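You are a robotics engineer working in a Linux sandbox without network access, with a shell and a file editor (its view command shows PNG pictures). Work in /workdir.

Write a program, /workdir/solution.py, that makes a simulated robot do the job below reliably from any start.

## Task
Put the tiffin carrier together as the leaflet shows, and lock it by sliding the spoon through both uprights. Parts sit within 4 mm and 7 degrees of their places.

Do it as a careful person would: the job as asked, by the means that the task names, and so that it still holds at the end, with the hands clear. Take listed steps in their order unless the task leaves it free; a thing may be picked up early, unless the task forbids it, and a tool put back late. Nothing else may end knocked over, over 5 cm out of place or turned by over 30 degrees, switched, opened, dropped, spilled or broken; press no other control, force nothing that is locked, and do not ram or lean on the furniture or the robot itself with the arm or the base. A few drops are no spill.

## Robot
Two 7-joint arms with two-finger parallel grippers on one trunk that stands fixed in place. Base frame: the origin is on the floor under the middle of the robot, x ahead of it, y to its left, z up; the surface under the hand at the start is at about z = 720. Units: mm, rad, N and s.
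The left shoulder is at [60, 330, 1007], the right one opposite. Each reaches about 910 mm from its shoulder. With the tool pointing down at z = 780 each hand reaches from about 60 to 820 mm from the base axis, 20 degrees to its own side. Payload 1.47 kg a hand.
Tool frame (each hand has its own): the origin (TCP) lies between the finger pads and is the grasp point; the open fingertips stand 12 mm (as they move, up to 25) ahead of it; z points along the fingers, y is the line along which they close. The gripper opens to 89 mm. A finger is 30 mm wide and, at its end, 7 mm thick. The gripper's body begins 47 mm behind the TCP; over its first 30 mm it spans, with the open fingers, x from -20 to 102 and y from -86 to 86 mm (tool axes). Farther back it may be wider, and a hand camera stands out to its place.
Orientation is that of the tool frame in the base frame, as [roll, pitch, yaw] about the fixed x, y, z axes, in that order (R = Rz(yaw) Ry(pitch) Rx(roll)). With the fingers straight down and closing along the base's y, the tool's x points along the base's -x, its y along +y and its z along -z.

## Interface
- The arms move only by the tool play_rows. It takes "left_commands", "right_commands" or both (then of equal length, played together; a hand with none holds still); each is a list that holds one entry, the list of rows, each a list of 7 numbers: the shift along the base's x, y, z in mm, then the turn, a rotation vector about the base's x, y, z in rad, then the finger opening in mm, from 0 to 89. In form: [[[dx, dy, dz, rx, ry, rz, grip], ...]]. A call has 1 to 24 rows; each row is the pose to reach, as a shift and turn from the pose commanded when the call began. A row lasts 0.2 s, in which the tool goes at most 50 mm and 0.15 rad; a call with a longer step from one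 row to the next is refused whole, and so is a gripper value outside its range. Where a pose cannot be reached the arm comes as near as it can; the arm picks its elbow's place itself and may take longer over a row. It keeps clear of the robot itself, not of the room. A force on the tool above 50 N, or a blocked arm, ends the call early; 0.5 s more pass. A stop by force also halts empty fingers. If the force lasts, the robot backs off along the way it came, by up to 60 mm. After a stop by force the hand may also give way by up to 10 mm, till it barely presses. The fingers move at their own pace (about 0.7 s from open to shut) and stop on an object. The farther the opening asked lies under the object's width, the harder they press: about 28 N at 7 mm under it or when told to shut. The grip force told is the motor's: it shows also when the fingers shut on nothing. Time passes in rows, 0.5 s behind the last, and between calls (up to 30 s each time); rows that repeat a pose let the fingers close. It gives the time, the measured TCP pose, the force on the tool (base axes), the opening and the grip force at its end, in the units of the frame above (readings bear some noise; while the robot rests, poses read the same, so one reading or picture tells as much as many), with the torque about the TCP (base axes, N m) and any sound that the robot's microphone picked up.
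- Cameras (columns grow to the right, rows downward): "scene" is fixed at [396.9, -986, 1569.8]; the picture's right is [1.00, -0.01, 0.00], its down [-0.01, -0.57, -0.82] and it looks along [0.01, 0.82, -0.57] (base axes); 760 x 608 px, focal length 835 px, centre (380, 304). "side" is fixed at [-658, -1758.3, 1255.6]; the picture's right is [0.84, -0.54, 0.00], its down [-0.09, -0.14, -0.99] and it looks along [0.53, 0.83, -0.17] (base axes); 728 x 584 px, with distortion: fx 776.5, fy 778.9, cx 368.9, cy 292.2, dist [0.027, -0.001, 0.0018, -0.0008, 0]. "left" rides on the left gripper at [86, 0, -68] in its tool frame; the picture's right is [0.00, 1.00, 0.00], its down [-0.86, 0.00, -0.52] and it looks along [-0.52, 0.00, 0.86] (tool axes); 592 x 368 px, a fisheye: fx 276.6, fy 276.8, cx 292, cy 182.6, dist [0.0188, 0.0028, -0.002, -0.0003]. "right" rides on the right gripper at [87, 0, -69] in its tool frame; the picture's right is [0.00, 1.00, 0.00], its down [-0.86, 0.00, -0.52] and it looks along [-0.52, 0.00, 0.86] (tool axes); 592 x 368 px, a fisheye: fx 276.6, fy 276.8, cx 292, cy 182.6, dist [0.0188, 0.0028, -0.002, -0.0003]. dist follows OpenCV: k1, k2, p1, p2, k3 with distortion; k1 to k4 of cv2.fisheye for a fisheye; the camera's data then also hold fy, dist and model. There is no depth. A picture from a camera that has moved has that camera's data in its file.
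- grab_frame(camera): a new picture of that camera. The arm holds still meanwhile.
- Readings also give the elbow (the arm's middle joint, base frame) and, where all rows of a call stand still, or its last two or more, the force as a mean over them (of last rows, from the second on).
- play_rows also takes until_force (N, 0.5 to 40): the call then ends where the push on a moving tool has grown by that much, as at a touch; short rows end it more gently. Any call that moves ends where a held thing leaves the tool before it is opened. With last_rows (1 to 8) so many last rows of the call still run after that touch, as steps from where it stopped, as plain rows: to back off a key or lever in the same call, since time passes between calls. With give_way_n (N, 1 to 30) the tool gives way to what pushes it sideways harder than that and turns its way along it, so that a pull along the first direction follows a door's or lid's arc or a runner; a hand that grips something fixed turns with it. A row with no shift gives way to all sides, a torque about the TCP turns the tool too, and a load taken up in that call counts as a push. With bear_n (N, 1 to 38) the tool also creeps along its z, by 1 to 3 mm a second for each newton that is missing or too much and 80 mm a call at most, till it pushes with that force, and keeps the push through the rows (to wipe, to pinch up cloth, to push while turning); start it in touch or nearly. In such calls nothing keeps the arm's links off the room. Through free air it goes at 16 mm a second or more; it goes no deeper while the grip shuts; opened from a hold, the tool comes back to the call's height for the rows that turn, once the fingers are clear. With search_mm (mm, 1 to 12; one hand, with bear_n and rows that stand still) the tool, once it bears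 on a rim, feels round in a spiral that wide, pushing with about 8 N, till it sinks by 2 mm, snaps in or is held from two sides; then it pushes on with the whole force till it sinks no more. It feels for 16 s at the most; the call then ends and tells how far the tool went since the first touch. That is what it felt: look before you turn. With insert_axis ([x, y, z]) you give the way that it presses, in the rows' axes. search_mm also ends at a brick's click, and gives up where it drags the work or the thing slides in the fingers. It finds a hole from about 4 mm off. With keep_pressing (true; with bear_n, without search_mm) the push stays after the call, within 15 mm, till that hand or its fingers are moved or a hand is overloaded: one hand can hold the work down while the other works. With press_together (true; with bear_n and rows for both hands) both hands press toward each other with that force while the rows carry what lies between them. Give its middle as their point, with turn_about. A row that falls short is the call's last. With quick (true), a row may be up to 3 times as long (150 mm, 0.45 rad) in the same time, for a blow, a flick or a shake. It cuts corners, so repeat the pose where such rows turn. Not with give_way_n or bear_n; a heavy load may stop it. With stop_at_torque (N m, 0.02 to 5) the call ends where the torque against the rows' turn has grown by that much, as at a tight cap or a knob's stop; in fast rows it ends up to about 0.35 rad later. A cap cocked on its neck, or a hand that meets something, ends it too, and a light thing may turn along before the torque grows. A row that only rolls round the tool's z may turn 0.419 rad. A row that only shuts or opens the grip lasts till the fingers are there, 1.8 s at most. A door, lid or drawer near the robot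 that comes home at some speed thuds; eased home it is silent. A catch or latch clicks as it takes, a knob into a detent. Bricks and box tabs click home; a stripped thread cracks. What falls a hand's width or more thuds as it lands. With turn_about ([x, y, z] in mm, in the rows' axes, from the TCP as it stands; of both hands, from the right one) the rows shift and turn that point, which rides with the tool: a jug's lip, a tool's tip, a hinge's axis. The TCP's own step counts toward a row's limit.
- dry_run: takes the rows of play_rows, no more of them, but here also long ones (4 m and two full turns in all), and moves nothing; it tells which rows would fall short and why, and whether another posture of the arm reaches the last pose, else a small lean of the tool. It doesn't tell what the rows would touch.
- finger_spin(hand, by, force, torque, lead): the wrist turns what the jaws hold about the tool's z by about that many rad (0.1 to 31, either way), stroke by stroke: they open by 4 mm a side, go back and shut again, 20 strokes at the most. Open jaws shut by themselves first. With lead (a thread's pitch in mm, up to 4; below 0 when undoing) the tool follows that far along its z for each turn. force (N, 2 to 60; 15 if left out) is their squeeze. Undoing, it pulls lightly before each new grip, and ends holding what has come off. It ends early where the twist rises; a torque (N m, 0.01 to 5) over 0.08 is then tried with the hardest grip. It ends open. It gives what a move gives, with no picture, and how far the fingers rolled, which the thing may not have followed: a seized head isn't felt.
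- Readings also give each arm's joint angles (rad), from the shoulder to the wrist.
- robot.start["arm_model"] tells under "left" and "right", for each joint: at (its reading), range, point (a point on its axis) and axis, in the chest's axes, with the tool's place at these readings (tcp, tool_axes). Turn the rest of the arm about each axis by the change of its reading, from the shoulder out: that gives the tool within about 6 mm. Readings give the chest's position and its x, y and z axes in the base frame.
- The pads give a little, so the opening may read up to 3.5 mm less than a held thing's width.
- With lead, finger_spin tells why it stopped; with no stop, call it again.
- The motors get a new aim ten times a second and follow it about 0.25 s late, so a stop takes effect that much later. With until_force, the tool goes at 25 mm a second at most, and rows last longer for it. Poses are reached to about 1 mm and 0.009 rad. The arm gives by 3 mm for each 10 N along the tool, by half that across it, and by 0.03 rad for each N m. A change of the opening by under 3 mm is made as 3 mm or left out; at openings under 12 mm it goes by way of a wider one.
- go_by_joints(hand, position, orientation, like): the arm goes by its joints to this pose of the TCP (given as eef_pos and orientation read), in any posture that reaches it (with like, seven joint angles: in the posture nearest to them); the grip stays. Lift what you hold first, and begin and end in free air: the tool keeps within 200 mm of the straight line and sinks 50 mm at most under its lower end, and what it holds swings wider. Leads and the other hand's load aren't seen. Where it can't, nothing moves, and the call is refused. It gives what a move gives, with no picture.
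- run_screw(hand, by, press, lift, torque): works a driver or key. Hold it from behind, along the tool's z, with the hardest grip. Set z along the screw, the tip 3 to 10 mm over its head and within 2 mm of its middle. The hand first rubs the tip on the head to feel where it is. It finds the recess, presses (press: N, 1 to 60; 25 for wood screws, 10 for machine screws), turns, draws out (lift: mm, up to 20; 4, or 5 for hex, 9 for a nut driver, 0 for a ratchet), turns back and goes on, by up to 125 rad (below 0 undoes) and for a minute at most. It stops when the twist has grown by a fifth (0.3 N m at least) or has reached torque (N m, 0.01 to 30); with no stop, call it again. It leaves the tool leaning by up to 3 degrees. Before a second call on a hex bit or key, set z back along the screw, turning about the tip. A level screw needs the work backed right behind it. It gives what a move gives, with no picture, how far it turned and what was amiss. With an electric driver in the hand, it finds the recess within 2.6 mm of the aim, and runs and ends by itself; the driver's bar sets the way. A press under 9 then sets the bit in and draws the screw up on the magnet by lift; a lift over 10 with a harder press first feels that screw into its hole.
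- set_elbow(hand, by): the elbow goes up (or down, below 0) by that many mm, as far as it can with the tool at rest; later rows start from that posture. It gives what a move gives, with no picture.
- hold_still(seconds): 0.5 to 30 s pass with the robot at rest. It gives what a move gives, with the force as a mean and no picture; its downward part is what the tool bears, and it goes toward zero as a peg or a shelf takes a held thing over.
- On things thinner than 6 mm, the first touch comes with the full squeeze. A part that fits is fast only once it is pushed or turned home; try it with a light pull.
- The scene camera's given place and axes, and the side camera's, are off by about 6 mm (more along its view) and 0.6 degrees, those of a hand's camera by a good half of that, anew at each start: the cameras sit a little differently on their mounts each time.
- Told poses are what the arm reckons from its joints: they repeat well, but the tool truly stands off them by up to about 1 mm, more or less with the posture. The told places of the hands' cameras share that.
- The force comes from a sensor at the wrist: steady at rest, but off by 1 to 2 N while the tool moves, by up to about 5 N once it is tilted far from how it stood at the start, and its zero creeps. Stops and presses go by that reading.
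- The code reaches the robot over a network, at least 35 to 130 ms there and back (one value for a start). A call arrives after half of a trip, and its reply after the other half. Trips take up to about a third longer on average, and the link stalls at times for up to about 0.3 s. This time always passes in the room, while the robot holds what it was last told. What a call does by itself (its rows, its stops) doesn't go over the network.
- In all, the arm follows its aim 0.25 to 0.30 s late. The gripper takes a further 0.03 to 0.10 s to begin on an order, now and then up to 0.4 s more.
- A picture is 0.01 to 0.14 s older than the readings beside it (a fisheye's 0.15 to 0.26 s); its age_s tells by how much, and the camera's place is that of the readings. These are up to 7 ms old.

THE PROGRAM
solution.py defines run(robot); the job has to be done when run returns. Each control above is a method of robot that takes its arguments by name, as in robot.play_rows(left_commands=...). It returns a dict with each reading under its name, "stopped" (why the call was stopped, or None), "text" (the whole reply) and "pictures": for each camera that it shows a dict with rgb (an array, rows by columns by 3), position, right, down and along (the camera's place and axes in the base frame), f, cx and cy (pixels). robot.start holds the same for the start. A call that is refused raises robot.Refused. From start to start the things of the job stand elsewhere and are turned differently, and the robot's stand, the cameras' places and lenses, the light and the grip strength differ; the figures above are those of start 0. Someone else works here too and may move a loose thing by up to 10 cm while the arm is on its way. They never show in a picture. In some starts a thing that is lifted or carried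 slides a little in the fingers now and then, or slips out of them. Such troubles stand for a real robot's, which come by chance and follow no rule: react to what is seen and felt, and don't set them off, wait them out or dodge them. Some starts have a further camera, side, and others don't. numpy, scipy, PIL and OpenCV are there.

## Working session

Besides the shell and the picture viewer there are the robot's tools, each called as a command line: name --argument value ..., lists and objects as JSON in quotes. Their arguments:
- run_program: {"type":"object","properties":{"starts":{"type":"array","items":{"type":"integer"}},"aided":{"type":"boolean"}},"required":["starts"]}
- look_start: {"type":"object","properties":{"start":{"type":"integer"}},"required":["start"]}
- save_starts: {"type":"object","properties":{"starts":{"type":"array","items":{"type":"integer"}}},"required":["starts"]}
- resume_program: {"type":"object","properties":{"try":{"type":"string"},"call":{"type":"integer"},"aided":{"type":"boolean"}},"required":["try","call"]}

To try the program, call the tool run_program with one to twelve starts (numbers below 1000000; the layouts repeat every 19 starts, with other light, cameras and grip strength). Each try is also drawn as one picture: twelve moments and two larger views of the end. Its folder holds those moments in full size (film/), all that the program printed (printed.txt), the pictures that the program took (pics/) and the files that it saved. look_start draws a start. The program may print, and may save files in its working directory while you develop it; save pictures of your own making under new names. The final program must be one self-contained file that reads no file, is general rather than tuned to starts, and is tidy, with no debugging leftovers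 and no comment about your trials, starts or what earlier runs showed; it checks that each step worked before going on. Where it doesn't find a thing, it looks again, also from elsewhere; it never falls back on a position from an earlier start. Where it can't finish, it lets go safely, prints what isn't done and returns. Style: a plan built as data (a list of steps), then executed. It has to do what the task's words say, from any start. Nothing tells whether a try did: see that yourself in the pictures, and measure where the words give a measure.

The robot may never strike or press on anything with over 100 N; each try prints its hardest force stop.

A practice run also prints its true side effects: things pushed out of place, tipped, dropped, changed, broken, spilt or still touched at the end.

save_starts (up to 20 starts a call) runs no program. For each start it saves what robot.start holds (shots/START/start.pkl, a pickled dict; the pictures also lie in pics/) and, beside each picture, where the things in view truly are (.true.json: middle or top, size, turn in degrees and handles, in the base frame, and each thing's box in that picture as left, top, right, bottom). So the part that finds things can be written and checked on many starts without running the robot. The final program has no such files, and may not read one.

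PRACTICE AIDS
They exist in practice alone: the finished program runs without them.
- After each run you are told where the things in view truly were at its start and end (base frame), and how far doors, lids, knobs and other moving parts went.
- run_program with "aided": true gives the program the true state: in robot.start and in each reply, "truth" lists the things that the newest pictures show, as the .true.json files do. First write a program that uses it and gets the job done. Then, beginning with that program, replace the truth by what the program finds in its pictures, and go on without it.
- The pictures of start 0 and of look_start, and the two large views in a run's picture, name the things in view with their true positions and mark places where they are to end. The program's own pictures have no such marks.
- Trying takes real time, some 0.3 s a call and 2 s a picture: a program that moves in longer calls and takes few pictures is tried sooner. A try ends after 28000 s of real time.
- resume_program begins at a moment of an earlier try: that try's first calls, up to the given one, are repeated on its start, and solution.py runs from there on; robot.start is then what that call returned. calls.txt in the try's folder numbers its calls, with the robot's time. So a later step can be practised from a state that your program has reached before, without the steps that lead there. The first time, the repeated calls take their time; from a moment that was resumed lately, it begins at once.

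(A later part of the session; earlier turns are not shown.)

run_program --starts '[0,1,4,7]' --aided true

```text
start 0: the program ran to its end; ended at 998 s after 361 calls; force stops 0; side effects: none; picture: runs/017_start0/film.png
truly, at the start (base frame, mm): tiffin frame middle [448.0, 164.0, 819.0], turned 71.0 degrees; deep tiffin tin middle [358.0, 401.0, 751.0], turned 11.0 degrees; medium tiffin tin middle [348.0, -194.0, 746.0], turned -172.0 degrees; shallow tiffin tin middle [450.0, 563.0, 741.0], turned -113.0 degrees; tiffin lid middle [405.0, -9.0, 733.0], turned -60.0 degrees; tiffin handle middle [607.0, -4.0, 756.0], turned 141.0 degrees; tiffin spoon middle [580.0, 351.0, 744.0], turned -90.0 degrees; leaflet middle [800.0, -87.0, 853.0], turned -87.0 degrees
truly, at the end (base frame, mm): tiffin frame middle [445.0, 167.0, 819.0], turned 77.0 degrees; deep tiffin tin middle [358.0, 401.0, 751.0], turned 11.0 degrees; medium tiffin tin middle [348.0, -194.0, 746.0], turned -172.0 degrees; shallow tiffin tin middle [450.0, 563.0, 741.0], turned -113.0 degrees; tiffin lid middle [405.0, -9.0, 733.0], turned -60.0 degrees; tiffin handle middle [540.0, 61.0, 756.0], turned -180.0 degrees; tiffin spoon middle [580.0, 352.0, 744.0], turned -90.0 degrees
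Setback: dropped on purpose.
The handle is in place.
Setback: the spoon has moved.
Setback: dropped on purpose.
Setback: the left arm did not get there (stopped in row 5 (left hand): the arm was blocked; the commanded pose is now the measured one).
Setback: dropped on purpose.
The spoon is in place.

start 1: the program ran to its end; ended at 774 s after 314 calls; force stops 0; side effects: none; picture: runs/017_start1/film.png
truly, at the start (base frame, mm): tiffin frame middle [501.0, 103.0, 819.0], turned 149.0 degrees; deep tiffin tin middle [478.0, 272.0, 751.0], turned 75.0 degrees; medium tiffin tin middle [521.0, -256.0, 746.0], turned 128.0 degrees; shallow tiffin tin middle [479.0, 504.0, 741.0], turned 176.0 degrees; tiffin lid middle [421.0, -49.0, 733.0], turned 89.0 degrees; tiffin handle middle [574.0, -63.0, 756.0], turned -156.0 degrees; tiffin spoon middle [630.0, 251.0, 744.0], turned -90.0 degrees; leaflet middle [805.0, -202.0, 853.0], turned -85.0 degrees
truly, at the end (base frame, mm): tiffin frame middle [501.0, 103.0, 819.0], turned 149.0 degrees; deep tiffin tin middle [478.0, 272.0, 751.0], turned 75.0 degrees; medium tiffin tin middle [523.0, -256.0, 746.0], turned 128.0 degrees; shallow tiffin tin middle [479.0, 504.0, 741.0], turned 176.0 degrees; tiffin lid middle [421.0, -49.0, 733.0], turned 89.0 degrees; tiffin handle middle [560.0, -20.0, 756.0], turned 180.0 degrees; tiffin spoon middle [630.0, 251.0, 744.0], turned -90.0 degrees
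Setback: dropped on purpose.
Setback: the handle cannot be reached.
The handle is in place.
Setback: dropped on purpose.
Setback: dropped on purpose.
The spoon is in place.

start 4: the program ran to its end; ended at 363 s after 127 calls; force stops 0; side effects: tiffin spoon is still touched; picture: runs/017_start4/film.png
truly, at the start (base frame, mm): tiffin frame middle [397.0, 42.0, 819.0], turned 78.0 degrees; deep tiffin tin middle [316.0, 201.0, 751.0], turned -177.0 degrees; medium tiffin tin middle [425.0, -351.0, 746.0], turned -15.0 degrees; shallow tiffin tin middle [470.0, 402.0, 741.0], turned 101.0 degrees; tiffin lid middle [326.0, -173.0, 733.0], turned -81.0 degrees; tiffin handle middle [492.0, -133.0, 756.0], turned -42.0 degrees; tiffin spoon middle [530.0, 151.0, 744.0], turned -90.0 degrees; leaflet middle [735.0, -270.0, 853.0], turned -80.0 degrees
truly, at the end (base frame, mm): tiffin frame middle [397.0, 42.0, 819.0], turned 78.0 degrees; deep tiffin tin middle [316.0, 201.0, 751.0], turned -177.0 degrees; medium tiffin tin middle [425.0, -351.0, 746.0], turned -15.0 degrees; shallow tiffin tin middle [470.0, 402.0, 741.0], turned 101.0 degrees; tiffin lid middle [326.0, -173.0, 733.0], turned -81.0 degrees; tiffin handle middle [480.0, -59.0, 756.0], turned 180.0 degrees; tiffin spoon middle [530.0, 152.0, 769.0], turned -90.0 degrees; leaflet middle [735.0, -270.0, 853.0], turned -80.0 degrees
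Setback: dropped on purpose.
The handle is in place.
Traceback (most recent call last):
  File "solution.py", line 1818, in run
    try: _run(_Robot(robot,start))
         ~~~~^^^^^^^^^^^^^^^^^^^^^
  File "solution.py", line 1701, in run
    job.carry_out(left[0])
    ~~~~~~~~~~~~~^^^^^^^^^
  File "solution.py", line 1863, in _carry3
    try: _carry2(s,step)
         ~~~~~~~^^^^^^^^
  File "solution.py", line 1797, in _carry_out
    _say('######## STEP',step.part); _carry(s,step)
                                     ~~~~~~^^^^^^^^
  File "solution.py", line 1674, in carry_out
    self.advance()
    ~~~~~~~~~~~~^^
  File "solution.py", line 1663, in advance
    self.insert()
    ~~~~~~~~~~~^^
  File "solution.py", line 1880, in _near_insert
    T=at_height(c[_rng.integers(len(c))]@inv(hand.hold),TABLE+290)
                  ~~~~~~~~~~~~~^^^^^^^^
  File "numpy/random/_generator.pyx", line 677, in numpy.random._generator.Generator.integers
  File "numpy/random/_bounded_integers.pyx", line 1334, in numpy.random._bounded_integers._rand_int64
ValueError: high <= 0

start 7: the program ran to its end; ended at 480 s after 213 calls; force stops 0; side effects: none; picture: runs/017_start7/film.png
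truly, at the start (base frame, mm): tiffin frame middle [474.0, 149.0, 819.0], turned 80.0 degrees; deep tiffin tin middle [329.0, 430.0, 751.0], turned -73.0 degrees; medium tiffin tin middle [381.0, -248.0, 746.0], turned 130.0 degrees; shallow tiffin tin middle [557.0, 501.0, 741.0], turned -93.0 degrees; tiffin lid middle [345.0, -50.0, 733.0], turned -65.0 degrees; tiffin handle middle [572.0, -143.0, 756.0], turned -133.0 degrees; tiffin spoon middle [580.0, 301.0, 744.0], turned -90.0 degrees; leaflet middle [763.0, -27.0, 853.0], turned -89.0 degrees
truly, at the end (base frame, mm): tiffin frame middle [473.0, 148.0, 819.0], turned 79.0 degrees; deep tiffin tin middle [329.0, 430.0, 751.0], turned -73.0 degrees; medium tiffin tin middle [381.0, -248.0, 746.0], turned 130.0 degrees; shallow tiffin tin middle [557.0, 501.0, 741.0], turned -93.0 degrees; tiffin lid middle [345.0, -50.0, 733.0], turned -65.0 degrees; tiffin handle middle [380.0, 241.0, 756.0], turned 45.0 degrees; tiffin spoon middle [519.0, -16.0, 722.0], turned 90.0 degrees
Setback: dropped on purpose.
The handle is in place.
Setback: dropped on purpose.
Setback: the left arm did not get there (out of reach).
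Setback: the left arm did not get there (out of reach).
Setback: the left arm did not get there (out of reach).
Setback: the left arm did not get there (out of reach).
Setback: the left arm did not get there (out of reach).
Setback: the left arm did not get there (out of reach).
Setback: the left arm did not get there (out of reach).
Setback: the left arm did not get there (out of reach).
Setback: the left arm did not get there (out of reach).
Setback: the left arm did not get there (out of reach).
Setback: the left arm did not get there (out of reach).
Setback: the left arm did not get there (out of reach).
Setback: the left arm did not get there (out of reach).
Setback: the left arm did not get there (out of reach).
Setback: the left arm did not get there (out of reach).
Setback: the left arm did not get there (out of reach).
Setback: the left arm did not get there (out of reach).
Setback: the left arm did not get there (out of reach).
Setback: the left arm did not get there (out of reach).
Setback: the left arm did not get there (out of reach).
Setback: the left arm did not get there (out of reach).
Setback: the left arm did not get there (out of reach).
Setback: the left arm did not get there (out of reach).
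Setback: the left arm did not get there (out of reach).
Setback: the left arm did not get there (out of reach).
Setback: the left arm did not get there (out of reach).
Setback: the left arm did not get there (out of reach).
Setback: the left arm did not get there (out of reach).
Setback: the left arm did not get there (out of reach).
STUCK the spoon would not go home
The spoon is in place.
```

```bash
cd /workdir && ls runs | tail -20 && wc -l src/*.py
```

```text
015_start111
015_start17
015_start18
015_start5
016_start101
016_start103
016_start112
016_start113
016_start114
016_start115
016_start116
016_start117
016_start118
016_start119
016_start120
016_start121
017_start0
017_start1
017_start4
017_start7
  428 src/a_geometry.py
  259 src/b_vision.py
  192 src/c_parts.py
  184 src/d_hand.py
  645 src/e_job.py
 1708 total
```

```bash
cd /workdir && cat src/d_hand.py
```

```text
# ---------------------------------------------------------------- the hands

LONGEST_REACH = 648.0                   # from the shoulder to the wrist


def robot_front(points):
    """The x ahead of which these points of a load are clear of the trunk and, higher up, of the upper arms."""
    return 185 + np.interp(np.abs(points[:, 1]), (170, 260), (0, 70)) * np.interp(points[:, 2], (870, 940), (0, 1))


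class Hand:
    """One arm: its readings, its camera's mount, its load and its moves."""

    def __init__(self, robot, name):
        self.robot, self.name = robot, name
        self.side = 1 if name == "left" else -1
        self.shoulder = np.add(robot.start["chest position"], robot.start["arm_model"][name]["point"][0])
        self.read(robot.start)
        self.aim, self.grip = self.tool, self.opening       # as last commanded
        self.held, self.hold = None, None                   # the load and its pose in the tool frame
        self.grasp = None                                   # the one in use
        self.lens = robot.start["pictures"][name]
        axes = np.column_stack([self.lens[axis] for axis in ("right", "down", "along")])
        self.told_mount = self.mount = inv(self.tool) @ pose(self.lens["position"], rotvec(axes))
        self.rest = pointing_down((300, self.side * 540 + 20, 1060), -self.side * 1.4)

    def read(self, reply):
        turn = Rotation.from_euler("xyz", reply[self.name + "_orientation"]).as_rotvec()
        self.tool = pose(reply[self.name + "_eef_pos"], turn)
        self.opening = reply[self.name + "_grip_width"]
        self.roll = self.side * reply[self.name + "_joint angles"][6]

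    @property
    def load(self):
        """The pose of what is held."""
        return self.tool @ self.hold

    @property
    def parked(self):
        return gap(self.aim, self.rest) < 20

    def picture(self):
        return View(self, self.robot.grab_frame(camera=self.name)["pictures"][self.name]["rgb"])

    def bearing(self, T):
        return np.arctan2(*(T[:2, 3] - self.shoulder[:2])[::-1])

    def over(self, T, roll):
        """The tool pointing down at T, with the wrist rolled that far from its middle."""
        return pointing_down(T[:3, 3], self.bearing(T) + roll)

    def wrist(self, T):
        back = T[:3, 3] - 247 * T[:3, 2]
        out = back - self.shoulder
        return back - 76 * unit(out - (out @ T[:3, 2]) * T[:3, 2])

    def strain(self, T):
        """How awkward a tool pose is for this arm; infinite if out of reach. An empty hand plans with a margin."""
        reach = norm(self.wrist(T) - self.shoulder)
        if not 135 < reach < LONGEST_REACH - (0 if self.held else 2.5):
            return np.inf
        roll = abs(wrap(yaw_of(T) - self.bearing(T)))
        return (max(reach - 590, 0) / 30) ** 2 + (max(230 - reach, 0) / 40) ** 2 + (max(roll - 2.3, 0) / 0.4) ** 2

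    def footprint(self, tools):
        """Points of the floor plan that the arm passes over at these tool poses."""
        joints = [(self.shoulder, self.wrist(T), T[:3, 3]) for T in tools]
        return np.vstack([np.linspace(a, b, 10)[:, :2] for chain in joints for a, b in zip(chain, chain[1:])])

    def route(self, waypoints, step, turn_step):
        """Tool poses along straight lines through the waypoints; the wrist rolls the way that is free."""
        here, roll, poses = self.aim, self.roll, []
        for there in waypoints:
            yaws = np.array([yaw_of(here), yaw_of(there)])
            tilts = [rotvec(inv(pointing_down((0, 0, 0), yaw)) @ T) for yaw, T in zip(yaws, (here, there))]
            roll += wrap(yaws[0] - self.bearing(here) - roll)
            new_roll = roll + wrap(yaws[1] - self.bearing(there) - roll)
            if abs(new_roll) > np.pi and abs(wrap(yaws[1] - yaws[0])) + gap(here, there) / 300 > 0.6:
                new_roll = wrap(new_roll)
            turn = new_roll + self.bearing(there) - roll - self.bearing(here)
            count = int(max(1, np.ceil(gap(here, there) / step),
                            np.ceil((abs(turn) + norm(tilts[1] - tilts[0])) / turn_step)))
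            for share in np.arange(1, count + 1) / count:
                position = here[:3, 3] + share * (there[:3, 3] - here[:3, 3])
                tilt = tilts[0] + share * (tilts[1] - tilts[0])
                poses.append(pointing_down(position, yaws[0] + share * turn) @ pose(turn=tilt))
            here, roll = there, new_roll
        return poses

    def commands(self, poses):
        rows, turn = [], np.zeros(3)
        for T in poses:
            step = difference(T, self.aim)
            turn = min(step[3:], step[3:] - 2 * np.pi * unit(step[3:]), key=lambda option: norm(option - turn))
            rows.append([float(value) for value in (*step[:3], *turn, self.grip)])
        return {self.name + "_commands": [rows]}

    def can_follow(self, waypoints):
        try:
            reply = self.robot.dry_run(**self.commands(self.route(waypoints, 2000, 1.5)[:24]))
        except self.robot.Refused:
            return False
        return "would fall short" not in reply["text"]

    def play(self, poses, **options):
        """Play up to 24 rows. True if they ran to their end, False after a touch."""
        try:
            reply = self.robot.play_rows(**self.commands(poses), **options)
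        except self.robot.Refused as reason:
            raise Setback(f"the {self.name} arm has refused a move ({reason})")
        self.read(reply)
        stop = reply["stopped"] or ""
        short = "out of reach" in reply["text"]
        if stop or short:
            self.aim = self.tool
        else:                           # take up any drift beyond the motors' own coarseness
            error, coarseness = difference(self.tool, poses[-1]), np.repeat([0.6, 0.005], 3)
            self.aim = nudged(poses[-1], error - np.clip(error, -coarseness, coarseness))
        if self.held and ("left the tool" in stop or self.opening < self.grasp.width[0]):
            part, self.held = self.held, None
            part.pose, part.fallen = part.lies[0].at(level((*self.load[:2, 3], TABLE), yaw_of(self.load))), True
            raise Setback(f"the {part.name} has left the fingers")
        if short or (stop and "as was asked" not in stop):
            raise Setback(f"the {self.name} arm did not get there ({stop or 'out of reach'})")
        return not stop

    def follow(self, poses, touch=None):
        """Play these rows and come to rest. With touch (N), False if something was in the way."""
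        poses, options = poses + poses[-1:] * 3, {"until_force": touch} if touch else {}
        return all(self.play(poses[i:i + 22], **options) for i in range(0, len(poses), 22))

    def go(self, T, step=None, touch=None):
        step = step or (5 if touch else 25)
        return self.follow(self.route([T], step, min(step / 150, 0.11)), touch)

    def feel_to(self, T, step=None, touch=6.0):
        """Move where the way should be free, stopping at the first touch."""
        if not self.go(T, step=step, touch=touch):
            raise Setback(f"something is in the {self.name} hand's way")

    def aloft(self, T):
        """T at a height where the hand and its load clear everything on the table."""
        hanging = T[2, 3] - self.held.lowest(T @ self.hold) if self.held else 0
        return self.within_reach(at_height(T, max(T[2, 3], TABLE + max(294, UPRIGHT_TOP + 34 + hanging))))

    def within_reach(self, T):
        """T, drawn toward the shoulder if it is too far out, or pushed ahead if the load is too near the robot."""
        inward = np.r_[unit(self.shoulder[:2] - T[:2, 3]), 0]
        while norm(self.wrist(T) - self.shoulder) > LONGEST_REACH - 2 and norm(self.shoulder[:2] - T[:2, 3]) > 300:
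            T = pose(2 * inward) @ T
        load = apply(T @ self.hold, self.held.bulk) if self.held else np.zeros((0, 3))
        return pose(((robot_front(load) - load[:, 0]).max(initial=0), 0, 0)) @ T

    def travel(self, T):
        """Go up and across to above T."""
        pace = (35, 0.11) if self.held else (42, 0.14)
        rows = [self.within_reach(row) for row in self.route([self.aloft(self.aim), self.aloft(T)], *pace)]
        self.follow(self.route(rows, 48, 0.145))

        self.grip = opening
        self.play([self.aim] * 2)

    def take(self, part, T):
        """Close the fingers on the part, which is at T."""
        grasp = self.grasp
        self.set_grip(0)
        if not grasp.width[0] < self.opening < grasp.width[1]:
            raise Setback(f"the {self.name} fingers have not closed on the {part.name}")
        self.held, self.hold = part, inv(grasp.carrying) @ grasp.closing @ inv(self.tool) @ T

    def release(self):
        self.held = None
        if self.grasp and self.grip < self.grasp.opening:
            self.set_grip(self.grasp.opening)

    def force(self):
        return np.array(self.robot.hold_still(seconds=0.5)[self.name + "_wrist_force"])

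    def park(self):
        if not self.parked:
            self.travel(self.rest)
```

```bash
cd /workdir && sed -n 1,330p src/e_job.py
```

```text
# ---------------------------------------------------------------- the job

@dataclass
class Step:
    """Bring a part home along a straight way. Places are in the frame's axes."""
    part: str
    home: tuple                         # of the part's origin
    way: tuple                          # from there outward
    clear: float                        # how far out the part is clear of the carrier
    stops: tuple                        # how far out it halts for a look; the last but one is past all uprights' edges
    seated: bool = True                 # whether its way ends against something
    hover: float = 0.0                  # how far above that way it is carried
    watched: bool = False               # whether the other hand watches it from the side


PLAN = [
    Step("deep tin", (0, 0, 3.7), (0, 0, 1), 207, (153, 135, 7)),
    Step("medium tin", (0, 0, 59.8), (0, 0, 1), 151, (107, 89, 7)),
    Step("shallow tin", (0, 0, 105.7), (0, 0, 1), 105, (71, 53, 7)),
    Step("lid", (0, 0, 141.8), (0, 0, 1), 69, (58, 40, 7)),
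    Step("handle", (0, 0, 150.5), (0, 0, 1), 60, (32, 14, 7)),
    Step("spoon", (17.9, 0, 175.6), (1, 0, 0), 165, (146, 133, 25, 14, 5), seated=False, hover=2.6, watched=True),
]

SURVEY = {"left": [(400, 430, 3.9), (520, 330, 2.1), (480, 130, 5.1)],      # x, y and yaw of the tool
          "right": [(400, -300, 2.4), (520, -200, 4.2), (480, 0, 1.2)]}
WORKSPACE, BACKGROUND = (200, 950, -480, 720), (520, 950, -480, 480)        # x0, x1, y0, y1
ATTEMPTS = 30
DETOUR = 100                            # the cost of a hold that has to be changed on the way
STEEPEST = 0.8                          # how far a tool may slant near the table
SLIDES = [pose((x, 0, z), (0, pivot, 0)) for pivot in (0, -0.06, 0.06, -0.15, 0.15, -0.3, 0.3)     # in the tool's axes
          for x, z in ((0, 0), (-5, 0), (5, 0), (0, 5), (0, 11), (0, 17), (0, 24))]
SLIDES += [pose(turn=(0, pivot, twist)) for pivot in (0, -0.08, 0.08) for twist in (-0.2, -0.1, 0.1, 0.2)]
TILTS = [pose(turn=turn) for turn in ((0, 0, 0), (0.2, 0, 0), (-0.2, 0, 0), (0, 0.2, 0), (0, -0.2, 0))]
MEETING_PLACES = [level((x, y, TABLE + 370), yaw) @ rolled(roll) for x in (400, 480, 560) for y in (-150, 0, 150)
                  for yaw in np.arange(12) * np.pi / 6 for roll in np.arange(24) * np.pi / 12]
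CONVINCING = 0.37                       # the least merit of a fit that is believed


class Job:
    def __init__(self, robot):
        self.hands = [Hand(robot, name) for name in ("left", "right")]
        self.hand = self.hands[0]       # the one at work
        self.loose = make_parts()       # by name; a part leaves when it is home
        self.frame = self.loose.pop("frame")
        self.carrier = replace(self.frame, name="carrier")      # the frame with all that is on it
        self.seat = np.zeros(3)         # how far its top part stands off its axis
        self.spoon_rest, self.leaflet = Part("spoon rest", spoon_rest_shape()), make_leaflet()
        self.first_places = []          # where the things stood at the beginning
        self.step = self.part = None    # the step in hand and its part
        self.misses = Counter()         # by hand and grasp, how often it has failed on the part as that lies now

    def partner(self, hand):
        return self.hands[hand is self.hands[0]]

    @property
    def idle(self):
        return self.partner(self.hand)

    def use(self, hand):
        self.hand = hand
        self.idle.park()

    def others(self, part):
        """The things on the table besides the part and the load."""
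        loads = [hand.held for hand in self.hands]
        return [thing for thing in (self.carrier, self.spoon_rest, self.leaflet, *self.loose.values())
                if thing is not part and thing not in loads and thing.pose is not None]

    def room(self, T):
        """How far the step's part is from the other things when it is at T."""
        return min(thing.shape.clearance(apply(inv(thing.pose) @ T, self.part.bulk)) for thing in self.others(self.part))

    def blockers(self, part):
        things = [(thing.shape, thing.pose) for thing in self.others(part) if thing not in (self.spoon_rest, self.leaflet)]
        return lambda view: view.own + things + (view.load if part is not self.hand.held else [])

    def turns(self):
        """The turns about the frame's axis at which the step can be done."""
        return max(self.frame.twins(np.eye(4)), self.part.twins(np.eye(4)), key=len)

    def place(self, turn, out):
        """The part's pose so far out on its way."""
        return self.carrier.pose @ turn @ level(np.add(self.step.home, np.multiply(self.step.way, out)))

    def progress(self, T):
        """For the part at T: its turn, how far out it is, and its distance and angle off its way."""
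        turn = min(self.turns(), key=lambda turn: norm(difference(self.place(turn, 0), T)[3:]))
        out = apply(inv(self.place(turn, 0)), T[:3, 3]) @ self.step.way
        off = difference(T, self.place(turn, out))
        return turn, out, norm(off[:3]), norm(off[3:]) if self.part.period else tilt_of(T)

    def in_carrier(self, T):
        _, out, distance, _ = self.progress(T)
        return -20 < out < self.step.clear and distance < 40

    # ------------------------------------------------------------ looking

    def tour(self, shift=(0, 0, 0)):
        """Pictures of the whole table, by hand. A hand with a load goes last."""
        views = {}
        for hand in sorted(self.hands, key=lambda hand: bool(hand.held)):
            self.use(hand)
            hand.grip, views[hand] = hand.grip if hand.held else 89, []
            for place in np.add(SURVEY[hand.name], shift):
                hand.travel(pointing_down((*place[:2], TABLE + 340), place[2]))
                views[hand].append(hand.picture())
        return views

    def survey(self):
        """Calibrate the cameras and find all parts."""
        things, views = [self.carrier, *self.loose.values()], self.tour()
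        for hand in self.hands:
            calibrate(hand, views[hand], [], (10, 7, 5, 3, 2, 1.5, 1, 1))
        for thing in things:
            self.spot(thing, sum(views.values(), []), WORKSPACE)
        landmarks = [(thing.shape, thing.pose, self.blockers(thing)) for thing in things if thing.pose is not None]
        for hand in self.hands:
            calibrate(hand, views[hand], landmarks, (2, 1.5, 1, 1, 1))
        for thing in things:
            if not self.spot(thing, sum(views.values(), [])):
                self.hunt(thing)
        self.spot(self.leaflet, sum(views.values(), []), BACKGROUND)
        self.first_places = np.array([thing.pose[:2, 3] for thing in things])
        self.spoon_rest.pose = self.loose["spoon"].pose

    def search(self, part, views, region):
        """(handicap, fit) for the places in the region where the part may be; the unlikelier has to fit better."""
        blockers = self.blockers(part)
        fits = [(0.01, search_lying(part, lie, views, blockers, region)) for lie in part.lies]
        if part is self.part and inside(region, self.carrier.pose):
            guesses = [self.place(turn, out) @ tilt for turn in self.turns()[:2] for tilt in TILTS
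                       for out in np.arange(-6, self.step.clear - 8, 6)]
            fits.append((0.03, fit_loosely(part.shape, guesses, views, blockers, 4)))
        if part is self.part and part.pickups and len(views) > 1:
            fits.append((0.05, search_leaning(part, views, blockers, region)))
        return [(handicap, f) for handicap, f in fits if f.shown.min() > 8 and part.lowest(f.pose) > TABLE - (6 if part.profile else 2.5)]

    def spot(self, part, views, region=None):
        """Update the part's pose if the views show it there or, with a region, anywhere in that."""
        fits = self.search(part, views, region) if region else []
        if part.pose is not None:
            spread = ON_TABLE if part.lies_flat() and not part.fallen else PERCHED
            fits.append((0, fit(part.shape, part.pose, views, self.blockers(part), spread)))
        if part is self.part:           # it cannot be on the table under the carrier
            fits = [(handicap, f) for handicap, f in fits if f.pose[2, 3] > TABLE + 1.5 or gap(f.pose, self.carrier.pose) > 60]
        doubt, found = cheapest((handicap - f.merit, f.pose) for handicap, f in fits)
        if doubt > -CONVINCING:
            return False
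        if part.profile:                # a flat part's roll does not show
            found = unrolled(found)
        before = found if part.pose is None else part.pose
        part.pose = min(part.twins(found), key=lambda T: norm(difference(T, before)[3:]))
        return True

    def find(self, part):
        """Look for a part where it should be, then around there, then everywhere."""
        carrier, part.face_up = self.carrier, False
        if part.fallen:
            views = [view for turn in (-1.6, 1.6) for view in self.study(part, self.hand.over(part.pose, turn))]
        else:
            views = self.study(part, self.hand.aim)
        if inside(around(part.pose, 150), carrier.pose):
            if self.spot(carrier, views) or self.spot(carrier, views, around(carrier.pose)):
                self.align(views)
        if not part.fallen and self.spot(part, views):
            return
        if not self.spot(part, views, around(part.pose, 250)):
            self.hunt(part)
        if not self.hand.held:
            self.use(min(self.hands, key=lambda hand: norm(hand.shoulder - part.pose[:3, 3])))
            lengthwise = self.hand.over(part.pose, wrap(yaw_of(part.pose) - self.hand.bearing(part.pose), np.pi))
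            views += self.study(part, lengthwise)
            if not self.spot(part, views[-2:], around(part.pose, 60)):
                raise Setback(f"the {part.name} is not where it seemed to be")
            part.face_up = bool(part.profile) and self.rests_on_bowl(part, views)

    def rests_on_bowl(self, part, views):
        """Whether the spoon lies free on the table with the rim of its bowl clearly above that."""
        found = fit(part.shape, part.pose, views, self.blockers(part), LOOSE)
        rim = apply(found.pose, np.array([BOWL_X, 0, 0]))[2] - TABLE
        return found.merit > 0.5 and 2.5 < rim < 10 and self.room(part.pose) > 3

    def hunt(self, part):
        """Search the whole table for the part, each time from other places."""
        for shift in ((-40, 50, 0.3), (40, -50, -0.3)):
            views = sum(self.tour(shift).values(), [])
            if part is self.part:
                self.spot(self.carrier, views, WORKSPACE)
            if self.spot(part, views, WORKSPACE):
                return
        raise Stuck(f"the {part.name} cannot be found")

    def vantages(self, part, near):
        """The tool poses to the two sides of near from which the part shows best."""
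        hand, blockers, across = self.hand, self.blockers(part), level((0, 0, 0), yaw_of(near))

        def worth(tool):
            camera = Camera(hand, tool)
            own_eye = apply(inv(part.pose), camera.pose[:3, 3])
            points, tangents, weights, _ = part.shape.outline(own_eye)
            weights = weights * camera.sees(apply(part.pose, points), blockers(camera))
            weights *= norm(np.cross(tangents, unit(own_eye - points)), axis=1) / norm(own_eye - points, axis=1)
            return min(weights[points[:, 0] > 0].sum(), weights[points[:, 0] < 0].sum()) / (1 + hand.strain(tool) / 20)

        centre = pose(part.pose[:3, 3], rotvec(near)) if hand.held else pointing_down(part.pose[:3, 3], yaw_of(near))
        return [max((hand.aloft(pose(apply(across, np.array([x, side * y, 0]))) @ centre)
                     for x in (-50, 10, 70) for y in (60, 110, 160)), key=worth) for side in (-1, 1)]

    def study(self, part, near):
        """Pictures of the part from both sides of near."""
        views = []
        for tool in sorted(self.vantages(part, near), key=lambda T: gap(T, self.hand.aim)):
            self.hand.travel(tool)
            views += self.look()
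        return views

    def side_view(self):
        view, hand = self.idle.picture(), self.hand
        view.own.append((hand_shape(hand.opening, whole=True), hand.tool))
        view.load = [(hand.held.shape, hand.load)]
        return view

    def look(self, just_taken=False):
        """The working hand's picture, and the other's if it is watching. They tell how the load sits."""
        hand, part = self.hand, self.hand.held
        views = [hand.picture()]
        if not part:
            return views
        views += [] if self.idle.parked else [self.side_view()]
        blockers, watched = self.blockers(part), len(views) > 1
        kept = fit(part.shape, hand.load, views, blockers, SLID if just_taken or watched else SNUG, (2, 1.5, 1, 1))
        slid = fit_loosely(part.shape, [hand.tool @ slide @ hand.hold for slide in SLIDES], views, blockers, 3)
        best = slid if slid.merit > max(kept.merit + (0.01 if watched else 0.1), CONVINCING) else kept
        if best.best_share < 0.27:
            raise Setback(f"the {part.name} cannot be made out in the fingers")
        if just_taken or watched or part.shift(hand.load, best.pose) > 2.5:
            hold = inv(hand.tool) @ best.pose
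            hand.hold = unrolled(hold) @ rolled(np.pi * (hold[2, 2] < 0)) if part.profile else hold
        for view in views:
            view.load = [(part.shape, hand.load)]
        return views

    def align(self, views):
        """Refine the carrier's pose by the frame's own edges."""
        carrier, blockers = self.carrier, self.blockers(self.carrier)
        stack = [(carrier.shape, carrier.pose)]
        frame = fit(self.frame.shape, carrier.pose, views, lambda view: blockers(view) + stack, ON_TABLE, (1.5, 1, 1, 1))
        if frame.seen > 120:
            carrier.pose = frame.pose

    def check_carrier(self, views):
        carrier = self.carrier
        now = fit(carrier.shape, carrier.pose, views, self.blockers(carrier), (3, 3, 0.02, 1e-4, 1e-4, 0.01))
        if now.seen > 35 and (now.best_share < 0.27 or gap(now.pose, carrier.pose) > 4 / len(views)):
            raise Setback("the carrier has moved")

    def post_watcher(self, tools):
        """Bring the idle hand to the side of the load's way, if there is room, and take its bearings by the carrier."""
        watcher, carrier = self.idle, self.carrier
        cost, post = self.best_post(self.hand, tools)
        if cost < np.inf and watcher.can_follow([post]):
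            watcher.grip = 89
            watcher.travel(post)
            seen = fit(carrier.shape, carrier.pose, [self.side_view()], self.blockers(carrier), SHIFTED)
            if seen.merit < 0.3:
                raise Setback("the carrier has moved")
            watcher.tool = carrier.pose @ inv(seen.pose) @ watcher.tool

    # ------------------------------------------------------------ choosing

    def crowding(self, tools, grasp):
        """What it costs that the hand, open for this grasp, comes near other things at these tool poses."""
        if max(map(slant_of, tools)) > STEEPEST:
            return np.inf
        body = hand_shape(grasp.opening, whole=True)
        points = np.vstack([apply(thing.pose, thing.bulk) for thing in self.others(self.part)])
        room = min(body.clearance(apply(inv(T), points[norm(points - T[:3, 3], axis=1) < 240])) for T in tools)
        return np.inf if room < 1 else max(16 - room, 0) ** 2 / 12

    def best_post(self, hand, tools):
        """(cost, tool pose) of the partner's best place for a side view while the hand is at these tool poses."""
        watcher, carrier, busy = self.partner(hand), self.carrier, hand.footprint(tools)

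        def cost(post):
            way = [pose(share * difference(watcher.rest, post)[:3]) @ post for share in (0, 0.2, 0.4, 0.6)]
            room = norm(watcher.footprint(way)[:, None] - busy, axis=-1).min()
            slant = np.cos(yaw_of(post) - yaw_of(carrier.pose))
            return np.inf if room < 150 else watcher.strain(post) + 8 * slant ** 2 + (max(220 - room, 0) / 30) ** 2

        posts = [pointing_down(apply(level(carrier.pose[:3, 3], yaw), np.array([distance, 0, 310])), yaw, lean)
                 for yaw in np.arange(0, 2 * np.pi, 0.2) for distance, lean in ((130, -0.45), (180, -0.6))]
        return cheapest((cost(post), post) for post in posts)

    def easiest_turn(self, hand, hold):
        """(cost, turn) of the easiest way to bring the part home with this hold."""
        best = np.inf, None
        for turn in self.turns():
            tools = [self.place(turn, out) @ inv(hold) for out in np.linspace(0, self.step.clear, 4)]
            cost = max(map(hand.strain, tools))
            if cost < best[0]:
                cost += self.crowding(tools, self.part.grasps[0])
            if cost < best[0] and self.step.watched:
                cost += min(self.best_post(hand, tools)[0], 25)
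            best = cheapest([best, (cost, turn)])
        return best

    def direct_cost(self, hand, grasp):
        """What it costs to bring the part home with this grasp."""
        return self.easiest_turn(hand, inv(grasp.carrying))[0] if grasp in self.part.grasps else np.inf

    def choose_grasp(self):
        """Choose a hand and its grasp; return the turn to the part's twin on which it is used."""
        part, options = self.part, []
        grasps = [*part.pickups, *(() if part.fallen and part.profile else part.grasps),
                  *(part.presses if part.lowest(part.pose) < TABLE + 10 else ())]
        detours = {hand: DETOUR + min(self.direct_cost(self.partner(hand), part.grasps[0]), 30) for hand in self.hands}
        for hand, grasp in itertools.product(self.hands, grasps):
            onward = None
            for twin in part.twins(np.eye(4)):
                tools = [raised(part.pose @ twin @ grasp.closing, height) for height in (0, 35, 70, 140, 210)]
                cost = grasp.cost + 10 * self.misses[hand, grasp] + max(map(hand.strain, tools[:3])) + (hand is not self.hand)
                if cost < np.inf and lowest_point(tools[0], grasp.opening) + grasp.deeper > TABLE + 0.4:
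                    onward = min(self.direct_cost(hand, grasp), detours[hand]) if onward is None else onward
                    options.append((cost + onward + self.crowding(tools, grasp), hand, grasp, twin))
        for _, hand, grasp, twin in affordable(options, 12):
            closing = part.pose @ twin @ grasp.closing
            self.use(hand)
```

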